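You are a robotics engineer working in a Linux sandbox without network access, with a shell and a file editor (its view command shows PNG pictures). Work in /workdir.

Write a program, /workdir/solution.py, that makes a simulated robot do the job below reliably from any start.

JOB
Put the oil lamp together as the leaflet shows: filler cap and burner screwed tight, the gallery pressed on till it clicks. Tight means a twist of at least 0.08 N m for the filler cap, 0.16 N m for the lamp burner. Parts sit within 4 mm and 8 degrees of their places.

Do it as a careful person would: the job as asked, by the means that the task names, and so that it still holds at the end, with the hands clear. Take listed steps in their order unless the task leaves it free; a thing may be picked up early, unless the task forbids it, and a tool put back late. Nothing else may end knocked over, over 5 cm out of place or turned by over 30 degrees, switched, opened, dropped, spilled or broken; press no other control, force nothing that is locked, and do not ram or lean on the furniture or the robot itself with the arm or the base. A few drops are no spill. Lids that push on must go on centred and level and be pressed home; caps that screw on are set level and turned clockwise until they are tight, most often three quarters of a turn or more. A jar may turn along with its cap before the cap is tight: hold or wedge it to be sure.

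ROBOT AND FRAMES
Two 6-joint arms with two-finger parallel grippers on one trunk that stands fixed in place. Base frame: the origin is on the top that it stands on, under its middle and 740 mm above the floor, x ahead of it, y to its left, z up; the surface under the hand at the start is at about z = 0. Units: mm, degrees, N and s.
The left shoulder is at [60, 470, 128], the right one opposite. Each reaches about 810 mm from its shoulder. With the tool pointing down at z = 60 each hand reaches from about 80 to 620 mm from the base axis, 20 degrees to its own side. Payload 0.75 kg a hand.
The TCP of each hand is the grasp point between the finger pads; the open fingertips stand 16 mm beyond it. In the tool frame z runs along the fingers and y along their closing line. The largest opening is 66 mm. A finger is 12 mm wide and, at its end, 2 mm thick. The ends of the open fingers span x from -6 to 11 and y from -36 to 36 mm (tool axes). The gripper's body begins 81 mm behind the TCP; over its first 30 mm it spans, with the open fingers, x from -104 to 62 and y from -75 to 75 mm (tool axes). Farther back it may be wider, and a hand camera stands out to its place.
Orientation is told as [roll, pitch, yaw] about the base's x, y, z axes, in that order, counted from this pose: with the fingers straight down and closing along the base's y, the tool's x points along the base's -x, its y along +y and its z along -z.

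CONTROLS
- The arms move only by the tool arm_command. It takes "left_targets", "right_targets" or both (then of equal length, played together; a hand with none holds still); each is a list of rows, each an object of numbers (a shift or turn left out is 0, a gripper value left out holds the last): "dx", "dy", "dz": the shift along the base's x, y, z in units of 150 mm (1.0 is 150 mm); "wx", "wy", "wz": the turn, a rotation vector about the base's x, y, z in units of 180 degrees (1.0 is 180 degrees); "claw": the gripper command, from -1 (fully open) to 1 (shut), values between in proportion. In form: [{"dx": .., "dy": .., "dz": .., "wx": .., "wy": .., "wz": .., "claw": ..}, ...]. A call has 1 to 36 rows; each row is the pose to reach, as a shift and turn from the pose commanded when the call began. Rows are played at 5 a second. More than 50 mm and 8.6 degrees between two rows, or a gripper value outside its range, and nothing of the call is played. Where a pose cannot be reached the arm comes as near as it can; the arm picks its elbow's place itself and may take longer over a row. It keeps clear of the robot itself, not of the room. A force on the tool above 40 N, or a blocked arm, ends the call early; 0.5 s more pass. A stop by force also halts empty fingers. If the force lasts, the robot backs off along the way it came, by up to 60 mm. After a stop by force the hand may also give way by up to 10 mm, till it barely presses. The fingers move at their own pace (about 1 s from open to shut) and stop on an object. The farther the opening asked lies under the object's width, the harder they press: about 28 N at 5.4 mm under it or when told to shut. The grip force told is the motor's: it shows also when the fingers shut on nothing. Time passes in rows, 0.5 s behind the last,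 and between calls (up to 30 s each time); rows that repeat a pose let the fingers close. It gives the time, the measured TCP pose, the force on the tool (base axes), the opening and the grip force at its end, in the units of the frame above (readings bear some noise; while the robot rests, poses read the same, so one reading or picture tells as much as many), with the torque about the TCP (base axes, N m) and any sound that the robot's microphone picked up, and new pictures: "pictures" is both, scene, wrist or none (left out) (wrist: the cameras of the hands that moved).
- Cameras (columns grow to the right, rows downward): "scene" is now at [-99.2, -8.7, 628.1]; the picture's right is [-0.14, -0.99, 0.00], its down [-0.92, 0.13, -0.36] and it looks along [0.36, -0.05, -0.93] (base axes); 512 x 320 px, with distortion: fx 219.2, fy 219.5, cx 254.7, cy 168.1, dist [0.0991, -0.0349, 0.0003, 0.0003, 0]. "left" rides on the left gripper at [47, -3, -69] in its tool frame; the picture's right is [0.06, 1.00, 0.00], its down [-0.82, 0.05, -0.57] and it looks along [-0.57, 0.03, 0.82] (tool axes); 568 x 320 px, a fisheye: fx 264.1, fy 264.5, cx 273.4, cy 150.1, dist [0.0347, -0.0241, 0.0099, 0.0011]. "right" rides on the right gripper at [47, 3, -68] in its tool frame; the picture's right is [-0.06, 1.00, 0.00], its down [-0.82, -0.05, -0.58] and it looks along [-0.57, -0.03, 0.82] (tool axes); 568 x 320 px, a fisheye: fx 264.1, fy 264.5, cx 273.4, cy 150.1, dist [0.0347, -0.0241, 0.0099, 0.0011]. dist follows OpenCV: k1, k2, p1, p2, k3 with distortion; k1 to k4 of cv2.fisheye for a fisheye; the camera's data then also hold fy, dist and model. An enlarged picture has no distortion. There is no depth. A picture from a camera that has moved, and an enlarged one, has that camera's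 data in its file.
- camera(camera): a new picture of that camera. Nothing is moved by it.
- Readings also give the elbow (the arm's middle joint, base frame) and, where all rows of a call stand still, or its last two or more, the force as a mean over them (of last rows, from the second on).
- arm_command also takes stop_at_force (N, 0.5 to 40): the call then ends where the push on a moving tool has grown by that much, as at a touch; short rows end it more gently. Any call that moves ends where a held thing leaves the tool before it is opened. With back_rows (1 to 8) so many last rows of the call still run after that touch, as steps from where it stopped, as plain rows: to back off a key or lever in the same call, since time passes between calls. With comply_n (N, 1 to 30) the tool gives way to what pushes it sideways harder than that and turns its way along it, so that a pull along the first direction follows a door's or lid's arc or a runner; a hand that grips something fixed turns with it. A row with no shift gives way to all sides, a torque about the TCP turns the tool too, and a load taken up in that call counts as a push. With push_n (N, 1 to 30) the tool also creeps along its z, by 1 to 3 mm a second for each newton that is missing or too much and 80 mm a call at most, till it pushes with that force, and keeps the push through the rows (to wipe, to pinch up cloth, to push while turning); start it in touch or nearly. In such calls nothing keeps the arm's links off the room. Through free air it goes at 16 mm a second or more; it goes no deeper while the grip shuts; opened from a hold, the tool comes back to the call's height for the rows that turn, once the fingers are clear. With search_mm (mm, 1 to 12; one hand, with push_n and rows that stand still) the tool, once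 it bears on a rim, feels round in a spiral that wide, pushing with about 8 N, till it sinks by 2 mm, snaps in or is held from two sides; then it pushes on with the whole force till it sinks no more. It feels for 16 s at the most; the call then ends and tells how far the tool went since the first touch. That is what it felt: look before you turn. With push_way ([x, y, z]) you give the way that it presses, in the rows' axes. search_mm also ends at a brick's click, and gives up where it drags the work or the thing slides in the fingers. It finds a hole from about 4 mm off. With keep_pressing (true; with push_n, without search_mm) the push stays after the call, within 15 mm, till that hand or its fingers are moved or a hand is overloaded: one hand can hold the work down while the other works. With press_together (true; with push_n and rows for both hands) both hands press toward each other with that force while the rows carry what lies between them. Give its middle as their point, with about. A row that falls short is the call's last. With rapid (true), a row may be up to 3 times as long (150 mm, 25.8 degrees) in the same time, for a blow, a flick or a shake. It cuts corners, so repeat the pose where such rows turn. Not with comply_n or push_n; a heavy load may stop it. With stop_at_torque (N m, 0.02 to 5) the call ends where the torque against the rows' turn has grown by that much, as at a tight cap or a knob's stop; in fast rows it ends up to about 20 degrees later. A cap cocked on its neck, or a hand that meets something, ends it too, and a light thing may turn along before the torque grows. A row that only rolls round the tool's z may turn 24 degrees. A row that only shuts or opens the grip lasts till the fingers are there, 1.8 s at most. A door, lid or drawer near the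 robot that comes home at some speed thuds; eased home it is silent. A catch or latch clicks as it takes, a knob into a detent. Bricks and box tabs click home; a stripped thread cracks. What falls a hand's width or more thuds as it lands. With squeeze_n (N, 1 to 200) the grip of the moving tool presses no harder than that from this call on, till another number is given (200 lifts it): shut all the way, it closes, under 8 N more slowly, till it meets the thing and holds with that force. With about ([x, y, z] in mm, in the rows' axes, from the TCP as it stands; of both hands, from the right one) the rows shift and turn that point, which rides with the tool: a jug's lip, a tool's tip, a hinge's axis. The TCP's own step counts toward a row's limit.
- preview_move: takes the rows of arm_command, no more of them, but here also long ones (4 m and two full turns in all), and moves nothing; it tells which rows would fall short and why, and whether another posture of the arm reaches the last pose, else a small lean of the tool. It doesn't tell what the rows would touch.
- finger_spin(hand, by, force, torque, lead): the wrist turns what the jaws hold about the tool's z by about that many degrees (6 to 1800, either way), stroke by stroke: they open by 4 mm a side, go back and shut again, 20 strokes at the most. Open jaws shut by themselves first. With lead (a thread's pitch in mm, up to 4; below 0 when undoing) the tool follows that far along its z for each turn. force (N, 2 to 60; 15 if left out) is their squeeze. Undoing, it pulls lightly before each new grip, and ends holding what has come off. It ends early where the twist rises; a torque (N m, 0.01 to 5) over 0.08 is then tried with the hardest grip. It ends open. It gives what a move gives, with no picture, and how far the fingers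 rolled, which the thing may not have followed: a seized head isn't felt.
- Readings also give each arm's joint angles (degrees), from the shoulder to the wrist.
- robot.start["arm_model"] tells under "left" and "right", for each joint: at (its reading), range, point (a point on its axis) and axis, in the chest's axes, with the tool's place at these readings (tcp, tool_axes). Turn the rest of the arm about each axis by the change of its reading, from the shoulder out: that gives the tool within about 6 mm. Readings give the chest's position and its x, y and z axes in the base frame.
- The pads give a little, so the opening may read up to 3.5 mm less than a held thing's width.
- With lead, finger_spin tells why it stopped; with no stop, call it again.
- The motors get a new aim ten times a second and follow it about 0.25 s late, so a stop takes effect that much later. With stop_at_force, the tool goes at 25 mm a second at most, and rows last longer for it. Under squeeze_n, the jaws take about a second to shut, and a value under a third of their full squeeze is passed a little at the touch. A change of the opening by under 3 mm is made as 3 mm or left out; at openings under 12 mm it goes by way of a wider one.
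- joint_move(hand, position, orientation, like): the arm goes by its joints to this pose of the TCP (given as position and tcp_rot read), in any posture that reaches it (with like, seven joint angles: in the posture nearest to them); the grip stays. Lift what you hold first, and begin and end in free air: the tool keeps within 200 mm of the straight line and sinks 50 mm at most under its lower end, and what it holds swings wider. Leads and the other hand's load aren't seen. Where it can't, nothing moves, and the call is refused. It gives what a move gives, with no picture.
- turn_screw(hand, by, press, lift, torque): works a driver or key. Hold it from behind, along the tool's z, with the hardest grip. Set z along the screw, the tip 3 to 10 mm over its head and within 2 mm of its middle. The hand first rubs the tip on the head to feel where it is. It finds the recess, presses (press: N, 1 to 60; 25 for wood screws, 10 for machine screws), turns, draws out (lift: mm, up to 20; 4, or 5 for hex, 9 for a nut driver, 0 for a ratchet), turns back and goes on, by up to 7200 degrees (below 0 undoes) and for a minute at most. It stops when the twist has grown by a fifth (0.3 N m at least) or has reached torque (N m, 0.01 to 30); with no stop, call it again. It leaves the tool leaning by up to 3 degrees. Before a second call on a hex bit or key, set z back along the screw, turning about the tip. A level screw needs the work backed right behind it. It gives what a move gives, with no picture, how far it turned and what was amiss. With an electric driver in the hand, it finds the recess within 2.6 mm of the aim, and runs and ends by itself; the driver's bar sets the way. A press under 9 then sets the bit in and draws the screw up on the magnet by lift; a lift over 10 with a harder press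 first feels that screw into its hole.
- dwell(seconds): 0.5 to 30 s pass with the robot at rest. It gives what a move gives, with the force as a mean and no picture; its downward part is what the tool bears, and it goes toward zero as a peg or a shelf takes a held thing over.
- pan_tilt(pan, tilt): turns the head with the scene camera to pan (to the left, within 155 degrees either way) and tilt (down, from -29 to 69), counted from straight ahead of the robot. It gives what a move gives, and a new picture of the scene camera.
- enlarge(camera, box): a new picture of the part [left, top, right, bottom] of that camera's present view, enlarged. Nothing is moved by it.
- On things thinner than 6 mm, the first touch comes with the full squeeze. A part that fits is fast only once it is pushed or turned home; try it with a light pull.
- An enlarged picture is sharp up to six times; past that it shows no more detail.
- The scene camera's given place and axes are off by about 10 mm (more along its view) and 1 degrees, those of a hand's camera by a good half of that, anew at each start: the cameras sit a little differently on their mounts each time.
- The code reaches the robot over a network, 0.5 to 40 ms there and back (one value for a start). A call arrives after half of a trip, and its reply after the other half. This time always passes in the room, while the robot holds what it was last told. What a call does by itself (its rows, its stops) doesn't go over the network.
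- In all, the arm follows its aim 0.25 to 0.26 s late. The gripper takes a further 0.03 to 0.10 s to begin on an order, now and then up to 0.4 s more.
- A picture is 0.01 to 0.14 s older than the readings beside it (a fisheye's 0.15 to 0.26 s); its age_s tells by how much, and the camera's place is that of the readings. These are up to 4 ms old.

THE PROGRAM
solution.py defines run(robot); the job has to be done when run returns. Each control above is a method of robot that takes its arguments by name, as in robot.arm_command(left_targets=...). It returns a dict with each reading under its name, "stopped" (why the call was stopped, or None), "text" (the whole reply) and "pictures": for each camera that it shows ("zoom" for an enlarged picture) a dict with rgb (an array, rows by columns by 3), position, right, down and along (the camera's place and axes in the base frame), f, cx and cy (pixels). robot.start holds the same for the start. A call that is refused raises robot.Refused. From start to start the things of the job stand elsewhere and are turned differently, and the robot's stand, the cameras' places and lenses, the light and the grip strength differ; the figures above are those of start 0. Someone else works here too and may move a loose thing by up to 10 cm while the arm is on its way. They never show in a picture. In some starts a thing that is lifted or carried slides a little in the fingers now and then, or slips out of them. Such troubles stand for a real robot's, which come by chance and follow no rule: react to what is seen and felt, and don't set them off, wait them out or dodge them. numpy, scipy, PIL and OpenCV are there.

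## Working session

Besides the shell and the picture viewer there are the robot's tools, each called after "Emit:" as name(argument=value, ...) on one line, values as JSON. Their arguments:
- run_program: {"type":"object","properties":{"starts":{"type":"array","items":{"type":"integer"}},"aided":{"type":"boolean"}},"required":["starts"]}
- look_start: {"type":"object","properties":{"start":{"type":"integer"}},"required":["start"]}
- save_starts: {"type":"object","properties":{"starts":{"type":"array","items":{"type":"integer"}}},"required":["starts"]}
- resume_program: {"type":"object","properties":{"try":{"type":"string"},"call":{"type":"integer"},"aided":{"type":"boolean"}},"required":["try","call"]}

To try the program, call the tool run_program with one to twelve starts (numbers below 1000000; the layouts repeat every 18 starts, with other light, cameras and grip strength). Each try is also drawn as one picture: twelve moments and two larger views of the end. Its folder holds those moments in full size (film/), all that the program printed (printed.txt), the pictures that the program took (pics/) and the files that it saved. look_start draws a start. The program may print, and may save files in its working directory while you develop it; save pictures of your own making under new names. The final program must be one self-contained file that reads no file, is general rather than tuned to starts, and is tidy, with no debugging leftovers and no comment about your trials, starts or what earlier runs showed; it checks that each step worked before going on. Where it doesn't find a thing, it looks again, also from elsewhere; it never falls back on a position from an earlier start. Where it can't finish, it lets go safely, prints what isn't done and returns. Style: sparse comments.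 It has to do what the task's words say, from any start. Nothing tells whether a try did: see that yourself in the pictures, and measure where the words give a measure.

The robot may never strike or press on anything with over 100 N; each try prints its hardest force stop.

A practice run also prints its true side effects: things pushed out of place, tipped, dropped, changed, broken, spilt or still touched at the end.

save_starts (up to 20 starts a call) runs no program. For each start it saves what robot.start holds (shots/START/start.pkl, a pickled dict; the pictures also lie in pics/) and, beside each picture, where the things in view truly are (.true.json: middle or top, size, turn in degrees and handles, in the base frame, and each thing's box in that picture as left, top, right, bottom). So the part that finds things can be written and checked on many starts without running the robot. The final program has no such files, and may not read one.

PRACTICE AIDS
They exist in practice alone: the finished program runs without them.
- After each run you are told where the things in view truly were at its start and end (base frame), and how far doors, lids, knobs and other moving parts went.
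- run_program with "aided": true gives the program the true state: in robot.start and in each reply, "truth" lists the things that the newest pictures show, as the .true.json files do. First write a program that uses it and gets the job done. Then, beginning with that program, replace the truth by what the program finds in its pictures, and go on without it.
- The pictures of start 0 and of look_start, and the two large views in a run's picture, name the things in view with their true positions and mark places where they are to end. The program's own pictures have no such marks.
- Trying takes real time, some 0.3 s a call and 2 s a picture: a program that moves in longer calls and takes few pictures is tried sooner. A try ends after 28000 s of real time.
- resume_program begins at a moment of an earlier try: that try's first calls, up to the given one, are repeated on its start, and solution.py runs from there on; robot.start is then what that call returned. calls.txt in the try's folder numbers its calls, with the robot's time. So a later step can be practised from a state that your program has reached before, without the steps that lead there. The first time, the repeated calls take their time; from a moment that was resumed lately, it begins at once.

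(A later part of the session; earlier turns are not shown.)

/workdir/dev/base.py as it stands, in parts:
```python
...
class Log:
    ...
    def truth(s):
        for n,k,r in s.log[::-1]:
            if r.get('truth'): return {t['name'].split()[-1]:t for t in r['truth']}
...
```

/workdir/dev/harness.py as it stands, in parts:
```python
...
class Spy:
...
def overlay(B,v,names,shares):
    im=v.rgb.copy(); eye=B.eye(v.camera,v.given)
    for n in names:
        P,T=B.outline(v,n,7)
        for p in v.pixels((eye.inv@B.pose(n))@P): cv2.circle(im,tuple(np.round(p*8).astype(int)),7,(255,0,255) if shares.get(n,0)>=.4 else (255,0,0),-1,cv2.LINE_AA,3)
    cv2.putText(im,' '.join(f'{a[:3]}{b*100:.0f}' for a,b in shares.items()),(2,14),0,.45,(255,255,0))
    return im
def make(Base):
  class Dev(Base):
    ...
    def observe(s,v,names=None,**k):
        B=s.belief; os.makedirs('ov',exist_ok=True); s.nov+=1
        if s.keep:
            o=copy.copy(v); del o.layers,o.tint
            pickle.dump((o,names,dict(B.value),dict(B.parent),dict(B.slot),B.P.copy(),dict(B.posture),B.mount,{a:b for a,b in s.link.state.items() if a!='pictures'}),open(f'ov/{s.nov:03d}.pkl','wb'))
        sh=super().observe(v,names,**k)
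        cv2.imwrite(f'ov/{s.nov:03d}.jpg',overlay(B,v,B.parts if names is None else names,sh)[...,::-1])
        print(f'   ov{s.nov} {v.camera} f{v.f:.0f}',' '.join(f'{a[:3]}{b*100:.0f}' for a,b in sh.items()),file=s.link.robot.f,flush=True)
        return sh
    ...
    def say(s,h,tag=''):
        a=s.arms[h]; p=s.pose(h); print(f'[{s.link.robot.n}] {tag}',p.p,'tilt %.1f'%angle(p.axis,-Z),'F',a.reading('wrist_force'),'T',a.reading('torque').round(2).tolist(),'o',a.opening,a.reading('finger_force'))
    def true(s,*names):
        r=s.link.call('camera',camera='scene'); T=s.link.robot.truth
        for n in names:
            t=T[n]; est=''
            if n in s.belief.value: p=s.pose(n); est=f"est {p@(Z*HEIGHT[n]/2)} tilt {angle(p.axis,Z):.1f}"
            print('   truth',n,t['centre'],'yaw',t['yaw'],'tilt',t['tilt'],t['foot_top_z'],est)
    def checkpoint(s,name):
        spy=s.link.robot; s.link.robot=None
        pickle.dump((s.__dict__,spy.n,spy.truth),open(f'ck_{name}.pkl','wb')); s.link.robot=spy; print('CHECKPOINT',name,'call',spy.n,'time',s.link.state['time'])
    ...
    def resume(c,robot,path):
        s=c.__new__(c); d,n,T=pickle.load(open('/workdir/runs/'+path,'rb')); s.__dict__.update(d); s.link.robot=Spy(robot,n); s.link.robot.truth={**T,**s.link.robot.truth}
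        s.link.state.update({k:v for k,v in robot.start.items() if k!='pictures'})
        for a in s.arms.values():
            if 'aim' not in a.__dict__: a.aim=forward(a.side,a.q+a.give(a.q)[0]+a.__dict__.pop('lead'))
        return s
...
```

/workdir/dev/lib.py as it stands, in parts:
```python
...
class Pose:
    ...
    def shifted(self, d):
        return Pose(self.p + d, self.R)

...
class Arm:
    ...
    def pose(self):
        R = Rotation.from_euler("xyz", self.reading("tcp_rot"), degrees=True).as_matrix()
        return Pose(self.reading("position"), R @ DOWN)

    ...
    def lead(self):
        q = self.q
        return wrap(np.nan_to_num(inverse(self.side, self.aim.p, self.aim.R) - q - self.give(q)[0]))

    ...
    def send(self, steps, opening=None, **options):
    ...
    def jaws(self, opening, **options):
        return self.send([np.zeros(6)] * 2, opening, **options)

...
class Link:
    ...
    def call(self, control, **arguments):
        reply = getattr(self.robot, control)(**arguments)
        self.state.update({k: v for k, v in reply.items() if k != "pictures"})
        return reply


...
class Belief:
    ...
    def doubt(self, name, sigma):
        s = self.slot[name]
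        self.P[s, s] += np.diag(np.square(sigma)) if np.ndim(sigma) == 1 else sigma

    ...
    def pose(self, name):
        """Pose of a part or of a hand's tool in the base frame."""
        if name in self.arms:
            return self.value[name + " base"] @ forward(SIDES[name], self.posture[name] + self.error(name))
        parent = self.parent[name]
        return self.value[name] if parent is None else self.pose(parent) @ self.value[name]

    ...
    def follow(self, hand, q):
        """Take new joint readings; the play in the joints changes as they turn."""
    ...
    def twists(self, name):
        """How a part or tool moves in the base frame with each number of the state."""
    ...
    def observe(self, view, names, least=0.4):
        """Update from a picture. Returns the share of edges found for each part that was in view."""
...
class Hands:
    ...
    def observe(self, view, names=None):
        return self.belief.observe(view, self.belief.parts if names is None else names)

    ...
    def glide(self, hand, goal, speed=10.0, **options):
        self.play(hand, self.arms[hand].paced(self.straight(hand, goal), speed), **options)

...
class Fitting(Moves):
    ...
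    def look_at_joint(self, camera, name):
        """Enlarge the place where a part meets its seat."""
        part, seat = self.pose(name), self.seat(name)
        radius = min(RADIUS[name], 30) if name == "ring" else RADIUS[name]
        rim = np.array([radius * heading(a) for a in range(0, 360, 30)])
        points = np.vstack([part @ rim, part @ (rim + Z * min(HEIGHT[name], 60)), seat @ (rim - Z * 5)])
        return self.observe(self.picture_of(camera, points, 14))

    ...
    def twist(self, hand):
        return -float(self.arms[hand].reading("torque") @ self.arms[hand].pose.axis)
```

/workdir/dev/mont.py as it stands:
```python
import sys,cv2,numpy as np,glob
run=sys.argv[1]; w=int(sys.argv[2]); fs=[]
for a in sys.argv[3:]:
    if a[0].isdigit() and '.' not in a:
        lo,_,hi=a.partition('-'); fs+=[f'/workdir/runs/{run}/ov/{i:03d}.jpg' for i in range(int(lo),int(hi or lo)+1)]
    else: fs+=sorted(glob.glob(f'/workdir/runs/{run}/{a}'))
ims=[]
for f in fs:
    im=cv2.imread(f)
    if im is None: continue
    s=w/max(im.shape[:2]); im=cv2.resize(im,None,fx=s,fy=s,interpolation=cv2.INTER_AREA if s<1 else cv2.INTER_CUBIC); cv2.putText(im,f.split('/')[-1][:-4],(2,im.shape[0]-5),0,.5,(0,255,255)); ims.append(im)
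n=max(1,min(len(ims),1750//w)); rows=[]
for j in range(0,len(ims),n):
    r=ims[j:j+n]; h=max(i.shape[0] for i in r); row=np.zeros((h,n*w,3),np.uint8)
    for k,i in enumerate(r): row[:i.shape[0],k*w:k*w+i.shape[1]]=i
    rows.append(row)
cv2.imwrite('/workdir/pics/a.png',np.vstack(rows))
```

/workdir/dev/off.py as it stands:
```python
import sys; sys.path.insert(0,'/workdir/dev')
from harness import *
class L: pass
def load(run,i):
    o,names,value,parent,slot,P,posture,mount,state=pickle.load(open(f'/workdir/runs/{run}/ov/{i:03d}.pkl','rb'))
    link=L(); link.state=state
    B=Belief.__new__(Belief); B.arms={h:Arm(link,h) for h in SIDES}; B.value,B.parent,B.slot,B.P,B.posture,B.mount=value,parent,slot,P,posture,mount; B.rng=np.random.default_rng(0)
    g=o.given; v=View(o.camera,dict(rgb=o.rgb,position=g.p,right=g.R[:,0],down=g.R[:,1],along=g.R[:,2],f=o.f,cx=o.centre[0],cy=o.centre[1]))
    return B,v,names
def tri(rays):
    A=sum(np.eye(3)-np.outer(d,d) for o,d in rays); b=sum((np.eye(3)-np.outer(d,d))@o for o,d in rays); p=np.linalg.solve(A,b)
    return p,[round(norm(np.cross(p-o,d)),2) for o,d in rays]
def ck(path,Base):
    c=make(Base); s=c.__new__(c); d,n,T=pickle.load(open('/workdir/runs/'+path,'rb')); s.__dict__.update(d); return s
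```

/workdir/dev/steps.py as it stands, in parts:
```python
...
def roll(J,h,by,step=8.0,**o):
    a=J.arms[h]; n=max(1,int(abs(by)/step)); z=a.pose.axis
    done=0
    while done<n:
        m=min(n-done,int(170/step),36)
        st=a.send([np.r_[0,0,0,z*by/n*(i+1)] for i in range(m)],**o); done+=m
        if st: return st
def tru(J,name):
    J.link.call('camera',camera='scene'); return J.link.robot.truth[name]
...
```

```bash
cd /workdir; ls runs/021_start0/ov; python3 dev/mont.py 021_start0 430 'ov/*.jpg'; cut -c1-220 runs/021_start0/calls.log | tail -22
```

```text
031.jpg
031.pkl
032.jpg
032.pkl
033.jpg
033.pkl
034.jpg
034.pkl
77 arm_command {'right_targets': 1} 129.2 [297.4, -14.1, 87.4] [1.4, -1.1, 177.5] F [2.4, 3.9, 3.1] T [-0.2, 0.12, 0.03] o 24.0 28.8 []
78 arm_command {'right_targets': 1} 129.9 [297.6, -13.8, 86.6] [1.2, -1.1, 177.5] F [1.3, 2.7, 2.7] T [-0.15, 0.11, -0.05] o 24.0 27.6 []
79 arm_command {'right_targets': 1} 130.6 [297.4, -14.3, 84.0] [1.3, -1.1, 177.5] F [1.2, 3.4, 2.1] T [-0.15, 0.11, 0.0] o 24.0 27.8 []
80 enlarge {'camera': 'right'} 
   ov31 right f925 sta95 fon72 cap96
81 enlarge {'camera': 'left'} 
   ov32 left f1525 fon56 cap72 bur26 gal64 sha7
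82 arm_command {'right_targets': 1} 132.2 [297.3, -14.5, 82.8] [1.2, -1.1, 177.5] F [1.5, 2.2, 2.2] T [-0.19, 0.1, 0.0] o 24.0 27.7 []
83 arm_command {'right_targets': 1} 132.9 [297.5, -14.0, 81.8] [1.2, -1.1, 177.5] F [-0.8, -0.6, 2.1] T [-0.19, 0.12, -0.02] o 24.0 28.1 []
84 arm_command {'right_targets': 1} 133.6 [297.9, -14.4, 79.7] [1.2, -1.0, 177.5] F [0.3, 2.3, 3.7] T [-0.21, 0.07, -0.02] o 24.0 27.8 []
85 arm_command {'right_targets': 1} 134.3 [298.0, -14.4, 78.8] [1.1, -1.0, 177.6] F [1.4, 3.5, 8.6] T [-0.23, 0.13, 0.03] o 24.0 28.3 []
86 arm_command {'right_targets': 1} 135.1 [298.6, -14.8, 76.4] [1.0, -1.0, 177.6] F [0.4, 3.6, 8.7] T [-0.31, 0.1, -0.03] o 23.7 28.3 []
87 arm_command {'right_targets': 1} 135.8 [298.7, -14.8, 76.3] [1.0, -1.0, 177.6] F [2.6, 5.4, 13.0] T [-0.27, 0.15, -0.01] o 23.7 28.2 []
88 arm_command {'right_targets': 1} 136.5 [298.8, -14.7, 76.3] [0.9, -0.9, 177.6] F [3.1, 4.7, 13.8] T [-0.27, 0.16, -0.01] o 23.7 27.6 []
89 arm_command {'right_targets': 1} 137.3 [298.8, -14.7, 76.2] [0.7, -0.8, 177.6] F [2.8, 4.3, 15.1] T [-0.23, 0.16, 0.01] o 23.7 28.0 []
90 enlarge {'camera': 'left'} 
   ov33 left f1623 fon40 cap96 bur34 gal40 sha18
91 camera {'camera': 'scene'} 
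92 arm_command {'right_targets': 22, 'stop_at_torque': 0.1} 142.7 [300.2, -14.7, 75.0] [-0.3, 1.1, 7.9] F [3.3, 4.9, 13.1] T [-0.28, 0.0, 0.05] o 23.7 27.8 []
93 camera {'camera': 'scene'} 
94 enlarge {'camera': 'left'} 
   ov34 left f1623 fon47 cap94 bur48 gal26 sha9
```

View /workdir/pics/a.png

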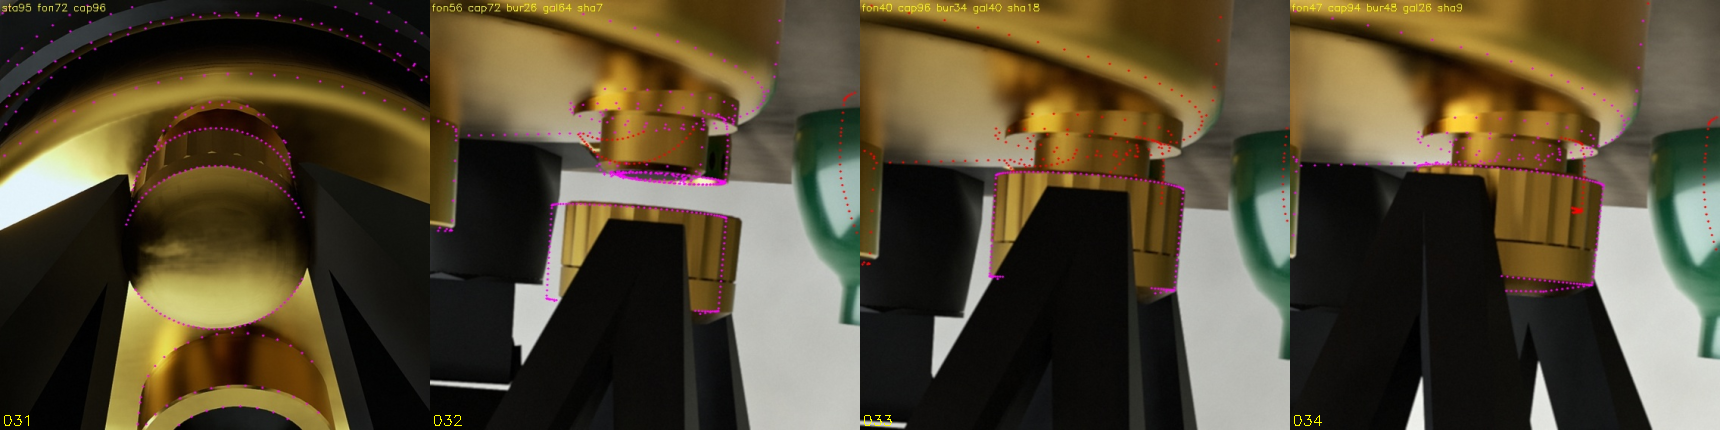

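```bash
cd /workdir; cat > dev/an12.py <<'EOF'
from off import *
run='021_start0'; ims=[]
def gap(B): return (B.pose('font')@Pose((50,0,47))).inv@B.pose('cap').p
for i in (31,32,33):
    B,v,names=load(run,i)
    for hand, arm in B.arms.items(): B.follow(hand, arm.q)
    print(i,'prior',gap(B).round(2), B.value['cap'].p, B.pose('font').p, B.arms['right'].pose.p)
    G=B.twists('cap')-B.twists('font'); p=B.pose('cap').p; D=G[:3]+np.cross(G[3:].T,p).T
    print(' sigma',np.sqrt(np.diag(D@B.P@D.T)).round(2).tolist())
    ims.append(overlay(B,v,['cap','font'],{'cap':1,'font':1}))
    sh=B.observe(v,B.parts); print(' post',gap(B).round(2),sh)
cv2.imwrite('/workdir/pics/a.png',np.hstack(ims)[...,::-1])
EOF
cd dev; python3 an12.py; sed -n 1,6p ../runs/021_start0/calls.log | cut -c1-200
```

```text
31 prior [ 0.1 -0.1  8.9] [ 0.7  0.1 16.8] [243.   -7.   10.5] [297.4 -14.3  84. ]
 sigma [0.43, 0.43, 0.47]
72 arm_command {'right_targets': 5} 124.1 [292.6, -12.0, 108.8] [1.9, -1.3, 177.6] F [0.1, 0.5, -5.1] T [0.11, -0.13, 0.0] o 24.0 28.1 []
73 arm_command {'right_targets': 7} 126.1 [295.6, -12.4, 98.4] [1.5, -1.2, 177.6] F [0.5, 2.2, 2.9] T [-0.23, 0.03, 0.02] o 24.0 27.8 []
74 arm_command {'right_targets': 1} 126.8 [296.4, -12.7, 96.3] [1.4, -1.2, 177.6] F [-0.2, 2.5, 3.4] T [-0.24, 0.03, -0.02] o 24.0 28.5 []
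75 arm_command {'right_targets': 1} 127.7 [297.0, -14.5, 91.0] [1.6, -1.3, 177.6] F [1.8, 3.9, 2.1] T [-0.2, 0.07, 0.0] o 24.0 28.0 []
76 arm_command {'right_targets': 1} 128.5 [297.2, -14.4, 88.5] [1.5, -1.2, 177.5] F [1.5, 4.6, 2.6] T [-0.19, 0.06, -0.01] o 24.0 27.6 []
77 arm_command {'right_targets': 1} 129.2 [297.4, -14.1, 87.4] [1.4, -1.1, 177.5] F [2.4, 3.9, 3.1] T [-0.2, 0.12, 0.03] o 24.0 28.8 []Traceback (most recent call last):
  File "/workdir/dev/an12.py", line 10, in <module>
    ims.append(overlay(B,v,['cap','font'],{'cap':1,'font':1}))
               ~~~~~~~^^^^^^^^^^^^^^^^^^^^^^^^^^^^^^^^^^^^^^^
  File "/workdir/dev/harness.py", line 31, in overlay
    P,T=B.outline(v,n,7)
        ~~~~~~~~~^^^^^^^
  File "/workdir/dev/lib.py", line 630, in outline
    shapes = shapes + [MARKS[name]] if name in self.marked else shapes
                                               ^^^^^^^^^^^
AttributeError: 'Belief' object has no attribute 'marked'
```

View /workdir/pics/a.png

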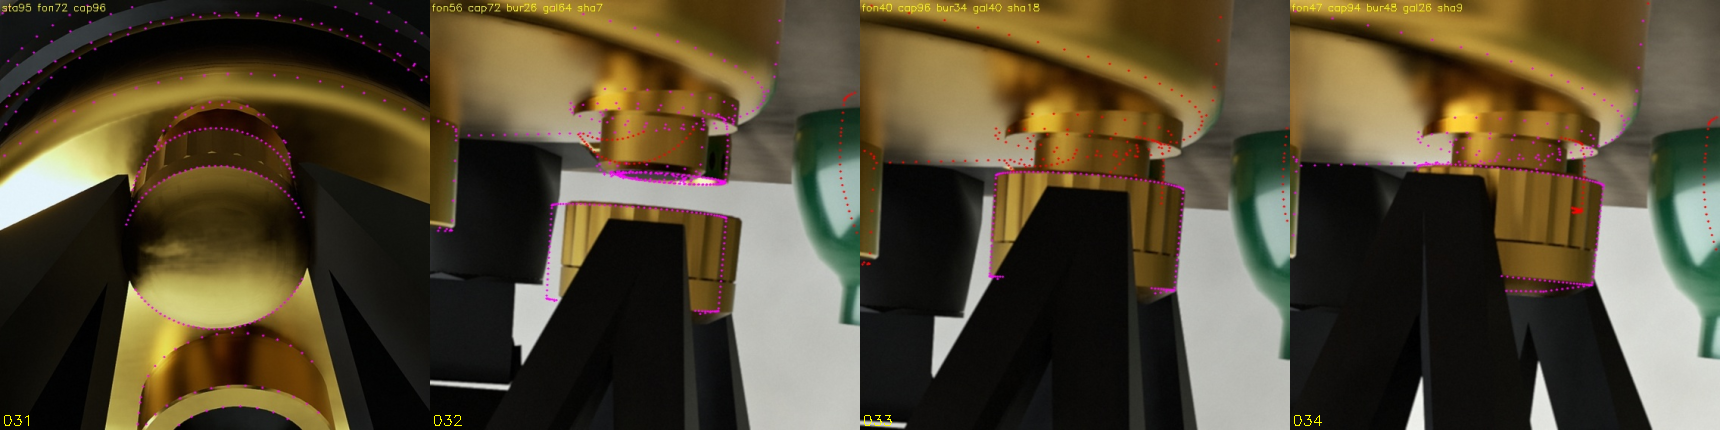

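```bash
cd /workdir; sed -i "s/dict(B.posture),B.mount,/dict(B.posture),(B.mount,set(B.marked)),/" dev/harness.py
sed -i "s/B.rng=np.random.default_rng(0)$/B.rng=np.random.default_rng(0); B.mount,B.marked=mount if isinstance(mount,tuple) else (mount,{'font'})/" dev/off.py; cd dev; python3 an12.py
```

```text
31 prior [ 0.1 -0.1  8.9] [ 0.7  0.1 16.8] [243.   -7.   10.5] [297.4 -14.3  84. ]
 sigma [0.43, 0.43, 0.47]
 post [0.6 1.  9.6] {'stand': 0.9515566379871968, 'font': 0.7391913138460849, 'cap': 0.9586253629907591}
32 prior [-0.4  0.3  9.5] [ 0.7  0.  16.8] [243.   -7.   10.5] [297.4 -14.3  84. ]
 sigma [0.14, 0.14, 0.2]
 post [ 0.  -0.   8.9] {'font': 0.5971826183551242, 'cap': 0.7867314638821618, 'burner': 0.26327371152296886, 'gallery': 0.7006226827639118, 'shade': 0.06893792808824438}
33 prior [0.7 0.1 1.2] [ 0.6  0.  16.9] [243.   -7.   10.5] [298.8 -14.7  76.2]
 sigma [0.25, 0.27, 0.27]
 post [0.5 0.1 0.6] {'font': 0.4685135610646263, 'cap': 0.9649410043671771, 'burner': 0.3949321356296403, 'gallery': 0.4424028126798761, 'shade': 0.11637930211766467}
```

View /workdir/pics/a.png

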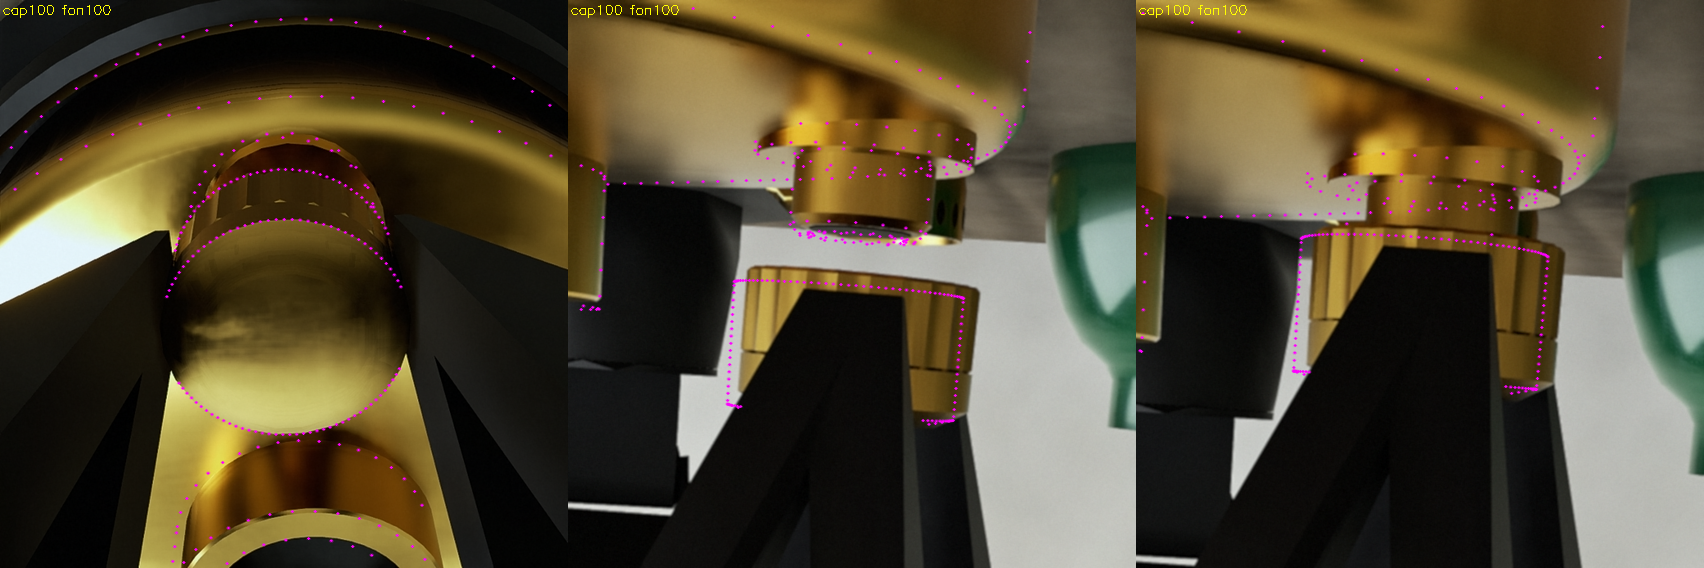

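```bash
cd /workdir; cat > dev/an12.py <<'EOF'
from off import *
run='021_start0'; ims=[]
def gap(B): return (B.pose('font')@Pose((50,0,47))).inv@B.pose('cap').p
for i in (32,33,34):
    B,v,names=load(run,i)
    B.doubt('cap',[1,.3,1,.5,1.5,.5]); B.doubt('font',[.5,.5,0,0,0,.3])
    for hand, arm in B.arms.items(): B.follow(hand, arm.q)
    print(i,'prior',gap(B).round(2))
    sh=B.observe(v,['cap','font']); print(' post',gap(B).round(2),sh,B.pose('font').p)
    ims.append(overlay(B,v,['cap','font'],{'cap':1,'font':1}))
cv2.imwrite('/workdir/pics/a.png',np.hstack(ims)[...,::-1])
EOF
cd dev; python3 an12.py
```

```text
32 prior [-0.4  0.3  9.5]
 post [0.8 0.4 8.9] {'cap': 0.9738078030001245, 'font': 0.6495397029225771} [242.8  -7.1  10.5]
33 prior [0.7 0.1 1.2]
 post [-0.1  0.4  1.4] {'cap': 0.9821849267574593, 'font': 0.48641889268270366} [244.8  -7.2  10.4]
34 prior [ 1.4 -0.3 -0.2]
 post [ 0.1 -0.2 -0.2] {'cap': 0.9454666571054533, 'font': 0.5661588179175232} [244.   -7.4  10.5]
```

View /workdir/pics/a.png

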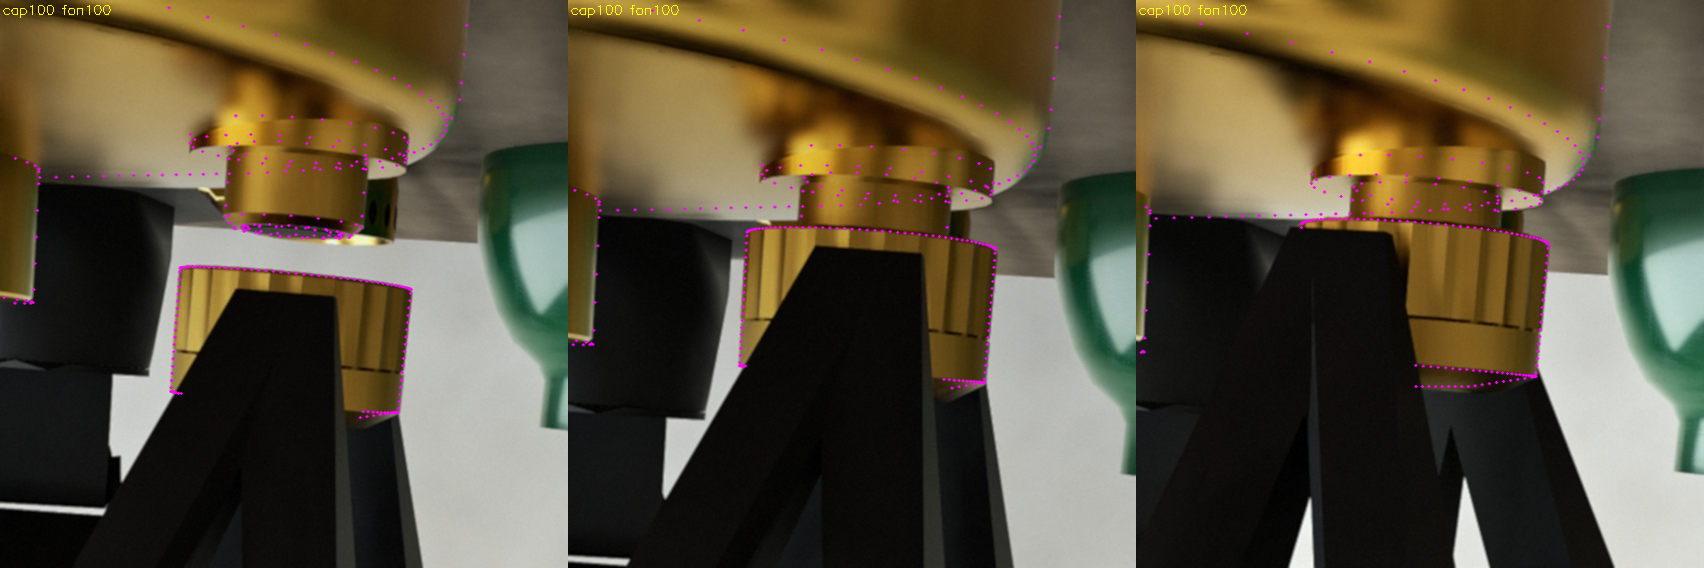

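```bash
cd /workdir; cat > solution.py <<'EOF'
import sys; sys.path.insert(0,'/workdir/dev')
from steps import *
def run(robot):
    J=make(Fitting).resume(robot,'021_start0/ck_capin.pkl'); B=J.belief
    h='right'; a=J.arms[h]; n='cap'
    for d in (140,140): st=a.roll(d,8,stop_at_torque=.1); J.say(h,str(st))
    J.true('cap','font')
    a.send([np.r_[0,0,3,0,0,0]]*3,opening=34); J.say(h,'open')
    a.roll(-150,20); J.say(h,'back'); a.jaws(0); J.say(h,'closed'); J.true('cap','font')
    J.checkpoint('cap280')
    q0=a.q[5]
    for i in range(26):
        a.roll(5,5); t=tru(J,'cap'); f=J.link.robot.truth['font']
        print(i,'q %.1f'%(a.q[5]-q0),'lead %.1f'%a.lead[5],'T %.2f'%J.twist(h),'cap',t['yaw'],t['foot_top_z'],'font',f['yaw'],f['centre'],'stand',J.link.robot.truth['stand']['yaw'])
EOF
```

```text
(no output)
```

Emit:
resume_program(try="021_start0", call=91, aided=true)

```text
start 0: the program ran to its end; ended at 171 s after 59 calls; force stops 0; side effects: lamp font is still touched; lamp filler is still touched; picture: runs/022_start0/film.png
truly, at the start (base frame, mm): iron lamp stand middle [244.0, -6.0, 13.0], turned -98.0 degrees; brass lamp font middle [114.0, 200.0, 30.0], turned -25.0 degrees; shade ring middle [308.0, 244.0, 6.0], turned -100.0 degrees; round wick middle [99.0, -141.0, 13.0], turned -26.0 degrees; flame spreader middle [379.0, -199.0, 16.0], turned 174.0 degrees; glass chimney middle [92.0, -231.0, 75.0], turned -21.0 degrees; green lamp shade middle [352.0, -330.0, 44.0], turned 121.0 degrees; filler cap middle [367.0, -88.0, 8.0], turned 21.0 degrees; lamp burner middle [235.0, -176.0, 14.0], turned 160.0 degrees; chimney gallery middle [212.0, -393.0, 14.0], turned -97.0 degrees; drilled block middle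 [383.0, 80.0, 10.0], turned -90.0 degrees; oil lamp leaflet middle [554.0, 183.0, 133.0], turned -94.0 degrees
truly, at the end (base frame, mm): iron lamp stand middle [244.0, -7.0, 13.0], turned -98.0 degrees; brass lamp font middle [244.0, -5.0, 40.0], turned -3.0 degrees; shade ring middle [308.0, 244.0, 6.0], turned -100.0 degrees; round wick middle [99.0, -141.0, 13.0], turned -26.0 degrees; flame spreader middle [379.0, -199.0, 16.0], turned 174.0 degrees; glass chimney middle [92.0, -231.0, 75.0], turned -21.0 degrees; green lamp shade middle [325.0, -389.0, 44.0], turned 121.0 degrees; filler cap middle [294.0, -8.0, 64.0], turned -13.0 degrees; lamp burner middle [235.0, -176.0, 14.0], turned 160.0 degrees; chimney gallery middle [212.0, -393.0, 14.0], turned -97.0 degrees; drilled block middle [383.0, 80.0, 10.0], turned -90.0 degrees; oil lamp leaflet middle [554.0, 183.0, 133.0], turned -94.0 degrees
72.0] est [292.1  -8.7  59.6] tilt 1.8
   truth font [244.0, -7.0, 40.0] yaw 1.0 tilt 0 [10.0, 70.0] est [243.1  -7.   40.5] tilt 0.1
CHECKPOINT cap280 call 98 time 150.6
0 q 4.5 lead 0.2 T 0.07 cap 108.0 [57.0, 72.0] font 1.0 [244.0, -7.0, 40.0] stand -98.0
1 q 9.8 lead 0.0 T 0.02 cap 103.0 [57.0, 72.0] font 1.0 [244.0, -7.0, 40.0] stand -98.0
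2 q 14.6 lead 0.2 T -0.01 cap 98.0 [57.0, 72.0] font 1.0 [244.0, -7.0, 40.0] stand -98.0
3 q 19.7 lead 0.1 T 0.08 cap 93.0 [57.0, 72.0] font 0.0 [244.0, -8.0, 40.0] stand -98.0
4 q 24.7 lead 0.1 T 0.00 cap 88.0 [57.0, 72.0] font 0.0 [244.0, -8.0, 40.0] stand -98.0
5 q 29.4 lead 0.3 T 0.05 cap 84.0 [57.0, 72.0] font 0.0 [244.0, -7.0, 40.0] stand -98.0
6 q 34.4 lead 0.4 T 0.08 cap 79.0 [57.0, 72.0] font 0.0 [244.0, -7.0, 40.0] stand -98.0
7 q 39.4 lead 0.4 T 0.03 cap 75.0 [57.0, 72.0] font -1.0 [244.0, -7.0, 40.0] stand -98.0
8 q 44.5 lead 0.2 T 0.09 cap 70.0 [57.0, 72.0] font -3.0 [244.0, -5.0, 40.0] stand -98.0
9 q 49.3 lead 0.5 T 0.08 cap 66.0 [57.0, 72.0] font -3.0 [244.0, -5.0, 40.0] stand -98.0
10 q 54.3 lead 0.5 T 0.06 cap 61.0 [57.0, 72.0] font -3.0 [244.0, -5.0, 40.0] stand -98.0
11 q 59.6 lead 0.2 T 0.05 cap 56.0 [57.0, 72.0] font -3.0 [244.0, -5.0, 40.0] stand -98.0
12 q 64.5 lead 0.3 T 0.09 cap 52.0 [57.0, 72.0] font -3.0 [244.0, -5.0, 40.0] stand -98.0
13 q 69.5 lead 0.3 T 0.10 cap 47.0 [57.0, 72.0] font -3.0 [244.0, -5.0, 40.0] stand -98.0
14 q 74.3 lead 0.5 T 0.09 cap 42.0 [57.0, 72.0] font -3.0 [244.0, -5.0, 40.0] stand -98.0
15 q 79.3 lead 0.5 T 0.11 cap 37.0 [57.0, 72.0] font -3.0 [244.0, -5.0, 40.0] stand -98.0
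16 q 84.1 lead 0.7 T 0.13 cap 32.0 [57.0, 72.0] font -3.0 [244.0, -5.0, 40.0] stand -98.0
17 q 89.3 lead 0.5 T 0.10 cap 27.0 [57.0, 72.0] font -3.0 [244.0, -5.0, 40.0] stand -98.0
18 q 94.2 lead 0.5 T 0.09 cap 22.0 [57.0, 72.0] font -3.0 [244.0, -5.0, 40.0] stand -98.0
19 q 99.2 lead 0.6 T 0.13 cap 18.0 [57.0, 72.0] font -3.0 [244.0, -5.0, 40.0] stand -98.0
20 q 104.1 lead 0.6 T 0.11 cap 13.0 [57.0, 72.0] font -3.0 [244.0, -5.0, 40.0] stand -98.0
21 q 109.1 lead 0.7 T 0.10 cap 8.0 [57.0, 72.0] font -3.0 [244.0, -5.0, 40.0] stand -98.0
22 q 114.3 lead 0.5 T 0.10 cap 3.0 [57.0, 72.0] font -3.0 [244.0, -5.0, 40.0] stand -98.0
23 q 119.4 lead 0.4 T 0.10 cap -3.0 [57.0, 72.0] font -3.0 [244.0, -5.0, 40.0] stand -98.0
24 q 124.4 lead 0.3 T 0.09 cap -8.0 [57.0, 72.0] font -3.0 [244.0, -5.0, 40.0] stand -98.0
25 q 129.5 lead 0.3 T 0.10 cap -13.0 [57.0, 72.0] font -3.0 [244.0, -5.0, 40.0] stand -98.0
```

```bash
cd /workdir; head -12 runs/022_start0/printed.txt; grep arm_command runs/022_start0/calls.log | cut -c1-200 | sed -n '1,8p;20,22p'
cat > solution.py <<'EOF'
import sys; sys.path.insert(0,'/workdir/dev')
from steps import *
def run(robot):
    J=make(Fitting).resume(robot,'022_start0/ck_cap280.pkl'); B=J.belief
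    h='right'; a=J.arms[h]; n='cap'
    a.jaws(34); J.glide(h,J.pose(h).shifted(Z*5),3); J.say(h); a.jaws(0); J.say(h)
    for s in range(3):
      q0=a.q[5]
      for i in range(7):
        a.roll(20,5); T=J.twist(h); T2=np.mean([J.link.call('dwell',seconds=.5) and J.twist(h) for _ in range(2)]); t=tru(J,'cap'); f=J.link.robot.truth['font']
        print(i,'q %.1f'%(a.q[5]-q0),'lead %.1f'%a.lead[5],'T %.2f %.2f'%(T,T2),'cap',t['yaw'],t['foot_top_z'],t['centre'][2],'font',f['yaw'],'stand',J.link.robot.truth['stand']['yaw'])
      a.jaws(34); a.roll(-140,20); a.jaws(0)
    J.look_at_joint('left','cap')
EOF
```

```text
[92] None [294.6  -6.9  74.4] tilt 1.6 F [ 2.   2.6 11.2] T [-0.12, -0.07, 0.05] o 23.7 27.9
[93] None [293.6  -7.6  73.4] tilt 1.5 F [-1.6 -2.3  6.2] T [-0.16, -0.1, 0.04] o 23.7 28.2
   truth cap [294.0, -6.0, 65.0] yaw 112.0 tilt 0 [57.0, 72.0] est [293.9  -6.6  64. ] tilt 1.0
   truth font [244.0, -7.0, 40.0] yaw 1.0 tilt 0 [10.0, 70.0] est [243.1  -7.   40.5] tilt 0.1
[95] open [293.6  -8.3  69.3] tilt 1.0 F [-1.2 -3.6  0.9] T [0.17, -0.08, -0.03] o 33.6 0.1
[96] back [292.3  -8.7  69.1] tilt 0.6 F [-3.3 -6.2  0.2] T [0.0, 0.03, 0.0] o 33.9 0.2
[97] closed [292.5  -8.2  69.1] tilt 0.8 F [2.  2.3 6.2] T [-0.11, 0.15, -0.04] o 22.5 27.7
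   truth cap [294.0, -7.0, 65.0] yaw 112.0 tilt 0 [57.0, 72.0] est [292.1  -8.7  59.6] tilt 1.8
   truth font [244.0, -7.0, 40.0] yaw 1.0 tilt 0 [10.0, 70.0] est [243.1  -7.   40.5] tilt 0.1
CHECKPOINT cap280 call 98 time 150.6
0 q 4.5 lead 0.2 T 0.07 cap 108.0 [57.0, 72.0] font 1.0 [244.0, -7.0, 40.0] stand -98.0
1 q 9.8 lead 0.0 T 0.02 cap 103.0 [57.0, 72.0] font 1.0 [244.0, -7.0, 40.0] stand -98.0
92 arm_command {'right_targets': 18, 'stop_at_torque': 0.1} 141.9 [300.0, -14.4, 75.3] [0.1, 1.1, 38.0] F [2.0, 2.6, 11.2] T [-0.12, -0.07, 0.05] o 23.7 27.9 []
93 arm_command {'right_targets': 18, 'stop_at_torque': 0.1} 146.0 [299.0, -15.1, 74.3] [-0.9, -0.8, -102.0] F [-1.6, -2.3, 6.2] T [-0.16, -0.1, 0.04] o 23.7 28.2 []
95 arm_command {'right_targets': 3} 147.2 [299.0, -15.8, 70.3] [-1.0, -1.3, -102.5] F [-1.2, -3.6, 0.9] T [0.17, -0.08, -0.03] o 33.6 0.1 []
96 arm_command {'right_targets': 8} 149.3 [297.7, -16.2, 70.2] [0.1, 2.1, 46.7] F [-3.3, -6.2, 0.2] T [0.0, 0.03, 0.0] o 33.9 0.2 []
97 arm_command {'right_targets': 2} 150.6 [297.9, -15.7, 70.1] [0.2, 1.9, 47.4] F [2.0, 2.3, 6.2] T [-0.11, 0.15, -0.04] o 22.5 27.7 []
99 arm_command {'right_targets': 1} 151.4 [297.9, -15.6, 70.2] [0.0, 1.9, 42.9] F [2.5, 4.0, 5.7] T [-0.1, 0.14, 0.07] o 22.5 28.8 []
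101 arm_command {'right_targets': 1} 152.2 [297.8, -15.6, 70.2] [-0.2, 1.9, 37.7] F [-0.2, 0.5, 4.0] T [-0.07, 0.01, 0.02] o 22.5 28.3 []
103 arm_command {'right_targets': 1} 152.9 [297.8, -15.6, 70.2] [-0.4, 1.9, 32.9] F [-1.2, -0.3, 2.6] T [-0.04, 0.04, -0.01] o 22.5 28.1 []
127 arm_command {'right_targets': 1} 162.1 [298.5, -16.0, 70.2] [-1.8, 0.6, -26.9] F [4.1, 6.2, 10.1] T [-0.37, 0.12, 0.1] o 22.2 28.3 []
129 arm_command {'right_targets': 1} 162.8 [298.5, -15.9, 70.3] [-1.8, 0.4, -31.9] F [-1.4, -3.7, 1.6] T [0.03, -0.08, 0.11] o 22.2 27.5 []
131 arm_command {'right_targets': 1} 163.6 [298.6, -15.9, 70.3] [-1.9, 0.4, -36.8] F [-0.6, -2.6, 3.9] T [-0.08, 0.02, 0.13] o 22.2 28.3 []
```

Emit:
resume_program(try="022_start0", call=98, aided=true)

```text
start 0: the program ran to its end; ended at 240 s after 97 calls; force stops 0; side effects: none; picture: runs/023_start0/film.png
truly, at the start (base frame, mm): iron lamp stand middle [244.0, -6.0, 13.0], turned -98.0 degrees; brass lamp font middle [114.0, 200.0, 30.0], turned -25.0 degrees; shade ring middle [308.0, 244.0, 6.0], turned -100.0 degrees; round wick middle [99.0, -141.0, 13.0], turned -26.0 degrees; flame spreader middle [379.0, -199.0, 16.0], turned 174.0 degrees; glass chimney middle [92.0, -231.0, 75.0], turned -21.0 degrees; green lamp shade middle [352.0, -330.0, 44.0], turned 121.0 degrees; filler cap middle [367.0, -88.0, 8.0], turned 21.0 degrees; lamp burner middle [235.0, -176.0, 14.0], turned 160.0 degrees; chimney gallery middle [212.0, -393.0, 14.0], turned -97.0 degrees; drilled block middle [383.0, 80.0, 10.0], turned -90.0 degrees; oil lamp leaflet middle [554.0, 183.0, 133.0], turned -94.0 degrees
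truly, at the end (base frame, mm): iron lamp stand middle [244.0, -6.0, 13.0], turned -98.0 degrees; brass lamp font middle [242.0, -6.0, 40.0], turned -1.0 degrees; shade ring middle [308.0, 244.0, 6.0], turned -100.0 degrees; round wick middle [99.0, -141.0, 13.0], turned -26.0 degrees; flame spreader middle [379.0, -199.0, 16.0], turned 174.0 degrees; glass chimney middle [92.0, -231.0, 75.0], turned -21.0 degrees; green lamp shade middle [325.0, -389.0, 44.0], turned 121.0 degrees; filler cap middle [292.0, -7.0, 64.0], turned -168.0 degrees; lamp burner middle [235.0, -176.0, 14.0], turned 160.0 degrees; chimney gallery middle [212.0, -393.0, 14.0], turned -97.0 degrees; drilled block middle [383.0, 80.0, 10.0], turned -90.0 degrees; oil lamp leaflet middle [554.0, 183.0, 133.0], turned -94.0 degrees
[100]  [293.   -7.5  74.4] tilt 1.1 F [ 5.8 10.4 -0.8] T [-0.18, 0.08, -0.01] o 33.6 0.1
[101]  [292.7  -7.4  74.7] tilt 1.0 F [ 1.4  4.6 -0.4] T [0.04, -0.18, -0.03] o 23.7 27.8
0 q 19.7 lead 0.3 T 0.03 0.05 cap 92.0 [58.0, 73.0] 66.0 font -1.0 stand -98.0
1 q 39.6 lead 0.4 T 0.07 0.01 cap 72.0 [58.0, 74.0] 66.0 font -1.0 stand -98.0
2 q 59.4 lead 0.5 T 0.05 0.05 cap 52.0 [58.0, 74.0] 66.0 font -1.0 stand -98.0
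3 q 79.8 lead 0.2 T 0.03 0.02 cap 32.0 [58.0, 74.0] 66.0 font -1.0 stand -98.0
4 q 99.7 lead 0.2 T 0.03 0.01 cap 12.0 [58.0, 74.0] 66.0 font -1.0 stand -98.0
5 q 120.0 lead -0.1 T 0.01 0.02 cap -8.0 [58.0, 73.0] 66.0 font -2.0 stand -98.0
6 q 139.8 lead 0.1 T 0.04 0.02 cap -28.0 [58.0, 74.0] 66.0 font -2.0 stand -98.0
0 q 19.7 lead 0.1 T 0.03 0.05 cap -47.0 [57.0, 72.0] 64.0 font -2.0 stand -98.0
1 q 39.3 lead 0.5 T 0.04 0.05 cap -67.0 [57.0, 72.0] 64.0 font -2.0 stand -98.0
2 q 59.5 lead 0.2 T -0.02 0.04 cap -87.0 [57.0, 72.0] 64.0 font -1.0 stand -98.0
3 q 79.4 lead 0.3 T 0.04 0.04 cap -107.0 [57.0, 72.0] 64.0 font -1.0 stand -98.0
4 q 99.3 lead 0.5 T 0.04 0.06 cap -127.0 [56.0, 71.0] 64.0 font -1.0 stand -98.0
5 q 119.1 lead 0.6 T 0.05 0.06 cap -147.0 [56.0, 71.0] 64.0 font -1.0 stand -98.0
6 q 139.8 lead -0.1 T 0.01 0.03 cap -168.0 [56.0, 71.0] 64.0 font -1.0 stand -98.0
0 q 19.7 lead 0.0 T 0.02 -0.01 cap -168.0 [56.0, 71.0] 64.0 font -1.0 stand -98.0
1 q 39.4 lead 0.3 T 0.02 0.03 cap -168.0 [56.0, 71.0] 64.0 font -1.0 stand -98.0
2 q 59.5 lead 0.2 T 0.04 0.03 cap -168.0 [56.0, 71.0] 64.0 font -1.0 stand -98.0
3 q 79.2 lead 0.5 T 0.01 0.01 cap -168.0 [56.0, 71.0] 64.0 font -1.0 stand -98.0
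4 q 99.4 lead 0.3 T 0.05 0.03 cap -168.0 [56.0, 71.0] 64.0 font -1.0 stand -98.0
5 q 119.2 lead 0.5 T 0.04 0.05 cap -168.0 [56.0, 71.0] 64.0 font -1.0 stand -98.0
6 q 139.4 lead 0.3 T 0.02 0.05 cap -168.0 [56.0, 71.0] 64.0 font -1.0 stand -98.0
```

```bash
cd /workdir; grep arm_command runs/023_start0/calls.log | cut -c1-200; python3 dev/mont.py 023_start0 568 'ov/*.jpg'
```

```text
99 arm_command {'right_targets': 2} 151.8 [298.3, -16.0, 70.1] [0.0, 1.9, 47.4] F [-1.0, -1.6, 2.6] T [0.06, 0.04, -0.02] o 33.6 0.0 []
100 arm_command {'right_targets': 6} 153.5 [298.4, -15.0, 75.4] [0.2, 1.6, 47.4] F [5.8, 10.4, -0.8] T [-0.18, 0.08, -0.01] o 33.6 0.1 []
101 arm_command {'right_targets': 2} 154.7 [298.1, -14.9, 75.7] [0.4, 1.6, 47.4] F [1.4, 4.6, -0.4] T [0.04, -0.18, -0.03] o 23.7 27.8 []
102 arm_command {'right_targets': 4} 156.1 [298.3, -15.0, 75.9] [-0.1, 1.6, 28.0] F [3.8, 7.3, -0.7] T [-0.07, -0.16, 0.03] o 23.7 28.0 []
106 arm_command {'right_targets': 4} 159.5 [298.2, -15.1, 76.6] [-0.6, 1.6, 7.8] F [4.2, 8.9, 0.2] T [-0.1, -0.07, 0.07] o 23.7 28.1 []
110 arm_command {'right_targets': 4} 162.9 [298.3, -15.1, 76.9] [-0.9, 1.4, -12.2] F [4.4, 8.9, -0.4] T [-0.19, -0.09, 0.06] o 23.7 28.2 []
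114 arm_command {'right_targets': 4} 166.3 [298.2, -15.2, 76.7] [-1.2, 1.0, -32.4] F [5.7, 9.7, -0.4] T [-0.26, 0.22, 0.03] o 23.7 27.4 []
118 arm_command {'right_targets': 4} 169.7 [298.0, -14.9, 77.0] [-1.3, 0.6, -52.4] F [5.1, 9.2, 0.3] T [-0.22, 0.18, 0.03] o 23.7 28.1 []
122 arm_command {'right_targets': 4} 173.1 [298.3, -15.3, 76.2] [-1.2, 0.2, -72.5] F [8.1, 11.8, 0.1] T [-0.26, 0.38, 0.01] o 23.7 28.1 []
126 arm_command {'right_targets': 4} 176.5 [298.5, -15.3, 76.5] [-1.0, -0.2, -92.4] F [5.4, 8.5, -0.2] T [-0.22, 0.09, 0.04] o 23.7 28.7 []
130 arm_command {'right_targets': 2} 179.8 [298.2, -14.7, 77.0] [-1.1, 0.0, -92.6] F [2.7, 7.2, -2.0] T [-0.06, -0.05, 0.02] o 33.6 0.2 []
131 arm_command {'right_targets': 7} 181.7 [298.7, -15.4, 83.9] [0.5, 1.0, 46.8] F [-1.8, -4.8, -1.7] T [0.0, -0.04, 0.01] o 33.6 0.0 []
132 arm_command {'right_targets': 2} 182.8 [298.8, -15.1, 84.0] [0.5, 0.9, 47.2] F [-0.9, 0.0, 0.5] T [-0.16, 0.08, -0.03] o 23.7 27.7 []
133 arm_command {'right_targets': 4} 184.1 [299.1, -15.1, 83.7] [0.2, 1.0, 27.6] F [3.9, 8.9, 5.0] T [-0.3, 0.05, 0.03] o 23.7 28.1 []
137 arm_command {'right_targets': 4} 187.6 [299.0, -15.5, 83.9] [-0.1, 1.1, 7.9] F [-0.3, -2.0, 0.0] T [-0.19, -0.1, 0.04] o 23.7 28.3 []
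141 arm_command {'right_targets': 4} 191.0 [299.3, -15.2, 83.7] [-0.3, 1.0, -12.5] F [4.1, 4.7, 2.1] T [-0.38, 0.19, -0.01] o 23.7 28.0 []
145 arm_command {'right_targets': 4} 194.4 [299.3, -15.2, 83.4] [-0.5, 1.0, -32.4] F [4.4, 8.1, 3.8] T [-0.21, 0.11, 0.04] o 23.7 28.0 []
149 arm_command {'right_targets': 4} 197.8 [299.2, -15.3, 83.2] [-0.7, 0.8, -52.3] F [5.3, 8.9, 4.9] T [-0.17, 0.11, 0.04] o 23.7 27.9 []
153 arm_command {'right_targets': 4} 201.2 [299.2, -15.3, 83.2] [-0.8, 0.6, -72.1] F [4.4, 9.3, 3.6] T [-0.21, 0.05, 0.05] o 23.7 27.9 []
157 arm_command {'right_targets': 4} 204.6 [299.1, -15.6, 83.1] [-0.6, 0.3, -92.5] F [5.9, 9.4, 3.7] T [-0.19, 0.03, 0.01] o 23.7 27.8 []
161 arm_command {'right_targets': 2} 207.8 [299.2, -15.1, 83.0] [-0.5, 0.5, -92.6] F [4.1, 7.0, 1.1] T [-0.2, 0.09, 0.03] o 33.6 0.1 []
162 arm_command {'right_targets': 7} 209.8 [298.1, -14.8, 88.4] [0.8, 0.4, 46.7] F [-3.2, -4.6, -1.7] T [0.0, 0.06, 0.0] o 33.6 0.1 []
163 arm_command {'right_targets': 2} 211.1 [299.2, -15.4, 89.6] [0.5, 0.3, 47.2] F [-2.7, -5.5, -1.3] T [0.12, 0.0, -0.05] o 0.0 21.6 []
164 arm_command {'right_targets': 4} 212.4 [298.9, -14.4, 89.5] [0.6, 0.4, 27.6] F [-0.4, -2.4, 0.1] T [-0.02, 0.06, 0.02] o 0.0 21.5 []
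168 arm_command {'right_targets': 4} 215.8 [297.7, -14.2, 88.4] [0.5, 0.9, 7.8] F [-5.3, -8.5, -3.5] T [0.11, -0.12, 0.02] o 0.0 22.1 []
172 arm_command {'right_targets': 4} 219.2 [298.3, -13.4, 88.8] [0.4, 1.0, -12.1] F [-1.1, -1.3, -0.9] T [0.17, -0.04, 0.04] o 0.0 22.2 []
176 arm_command {'right_targets': 4} 222.7 [298.4, -13.1, 88.5] [0.1, 1.2, -32.2] F [0.5, 1.4, 0.1] T [0.18, -0.07, 0.01] o 0.0 21.8 []
180 arm_command {'right_targets': 4} 226.2 [298.9, -13.3, 87.0] [-0.2, 1.2, -52.2] F [4.0, 8.0, 6.5] T [-0.1, 0.14, 0.05] o 0.0 21.8 []
184 arm_command {'right_targets': 4} 229.6 [298.8, -13.6, 87.1] [-0.4, 1.0, -72.1] F [3.6, 5.0, 0.4] T [-0.16, 0.03, 0.04] o 0.0 21.9 []
188 arm_command {'right_targets': 4} 233.0 [299.1, -13.6, 87.1] [-0.7, 0.9, -92.3] F [2.7, 6.3, 1.7] T [-0.15, 0.07, 0.02] o 0.0 21.5 []
192 arm_command {'right_targets': 2} 236.4 [299.8, -15.1, 87.7] [-0.5, 0.7, -92.5] F [-2.6, -4.4, -1.1] T [0.16, -0.15, 0.01] o 33.9 0.2 []
193 arm_command {'right_targets': 7} 238.4 [299.6, -15.1, 91.0] [0.7, 0.0, 46.9] F [-3.6, -8.8, -1.3] T [0.06, -0.03, -0.01] o 33.9 0.0 []
194 arm_command {'right_targets': 2} 239.7 [299.5, -15.0, 91.0] [0.7, 0.1, 47.2] F [-2.0, -5.3, -1.0] T [0.06, 0.0, 0.02] o 0.0 21.8 []
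```

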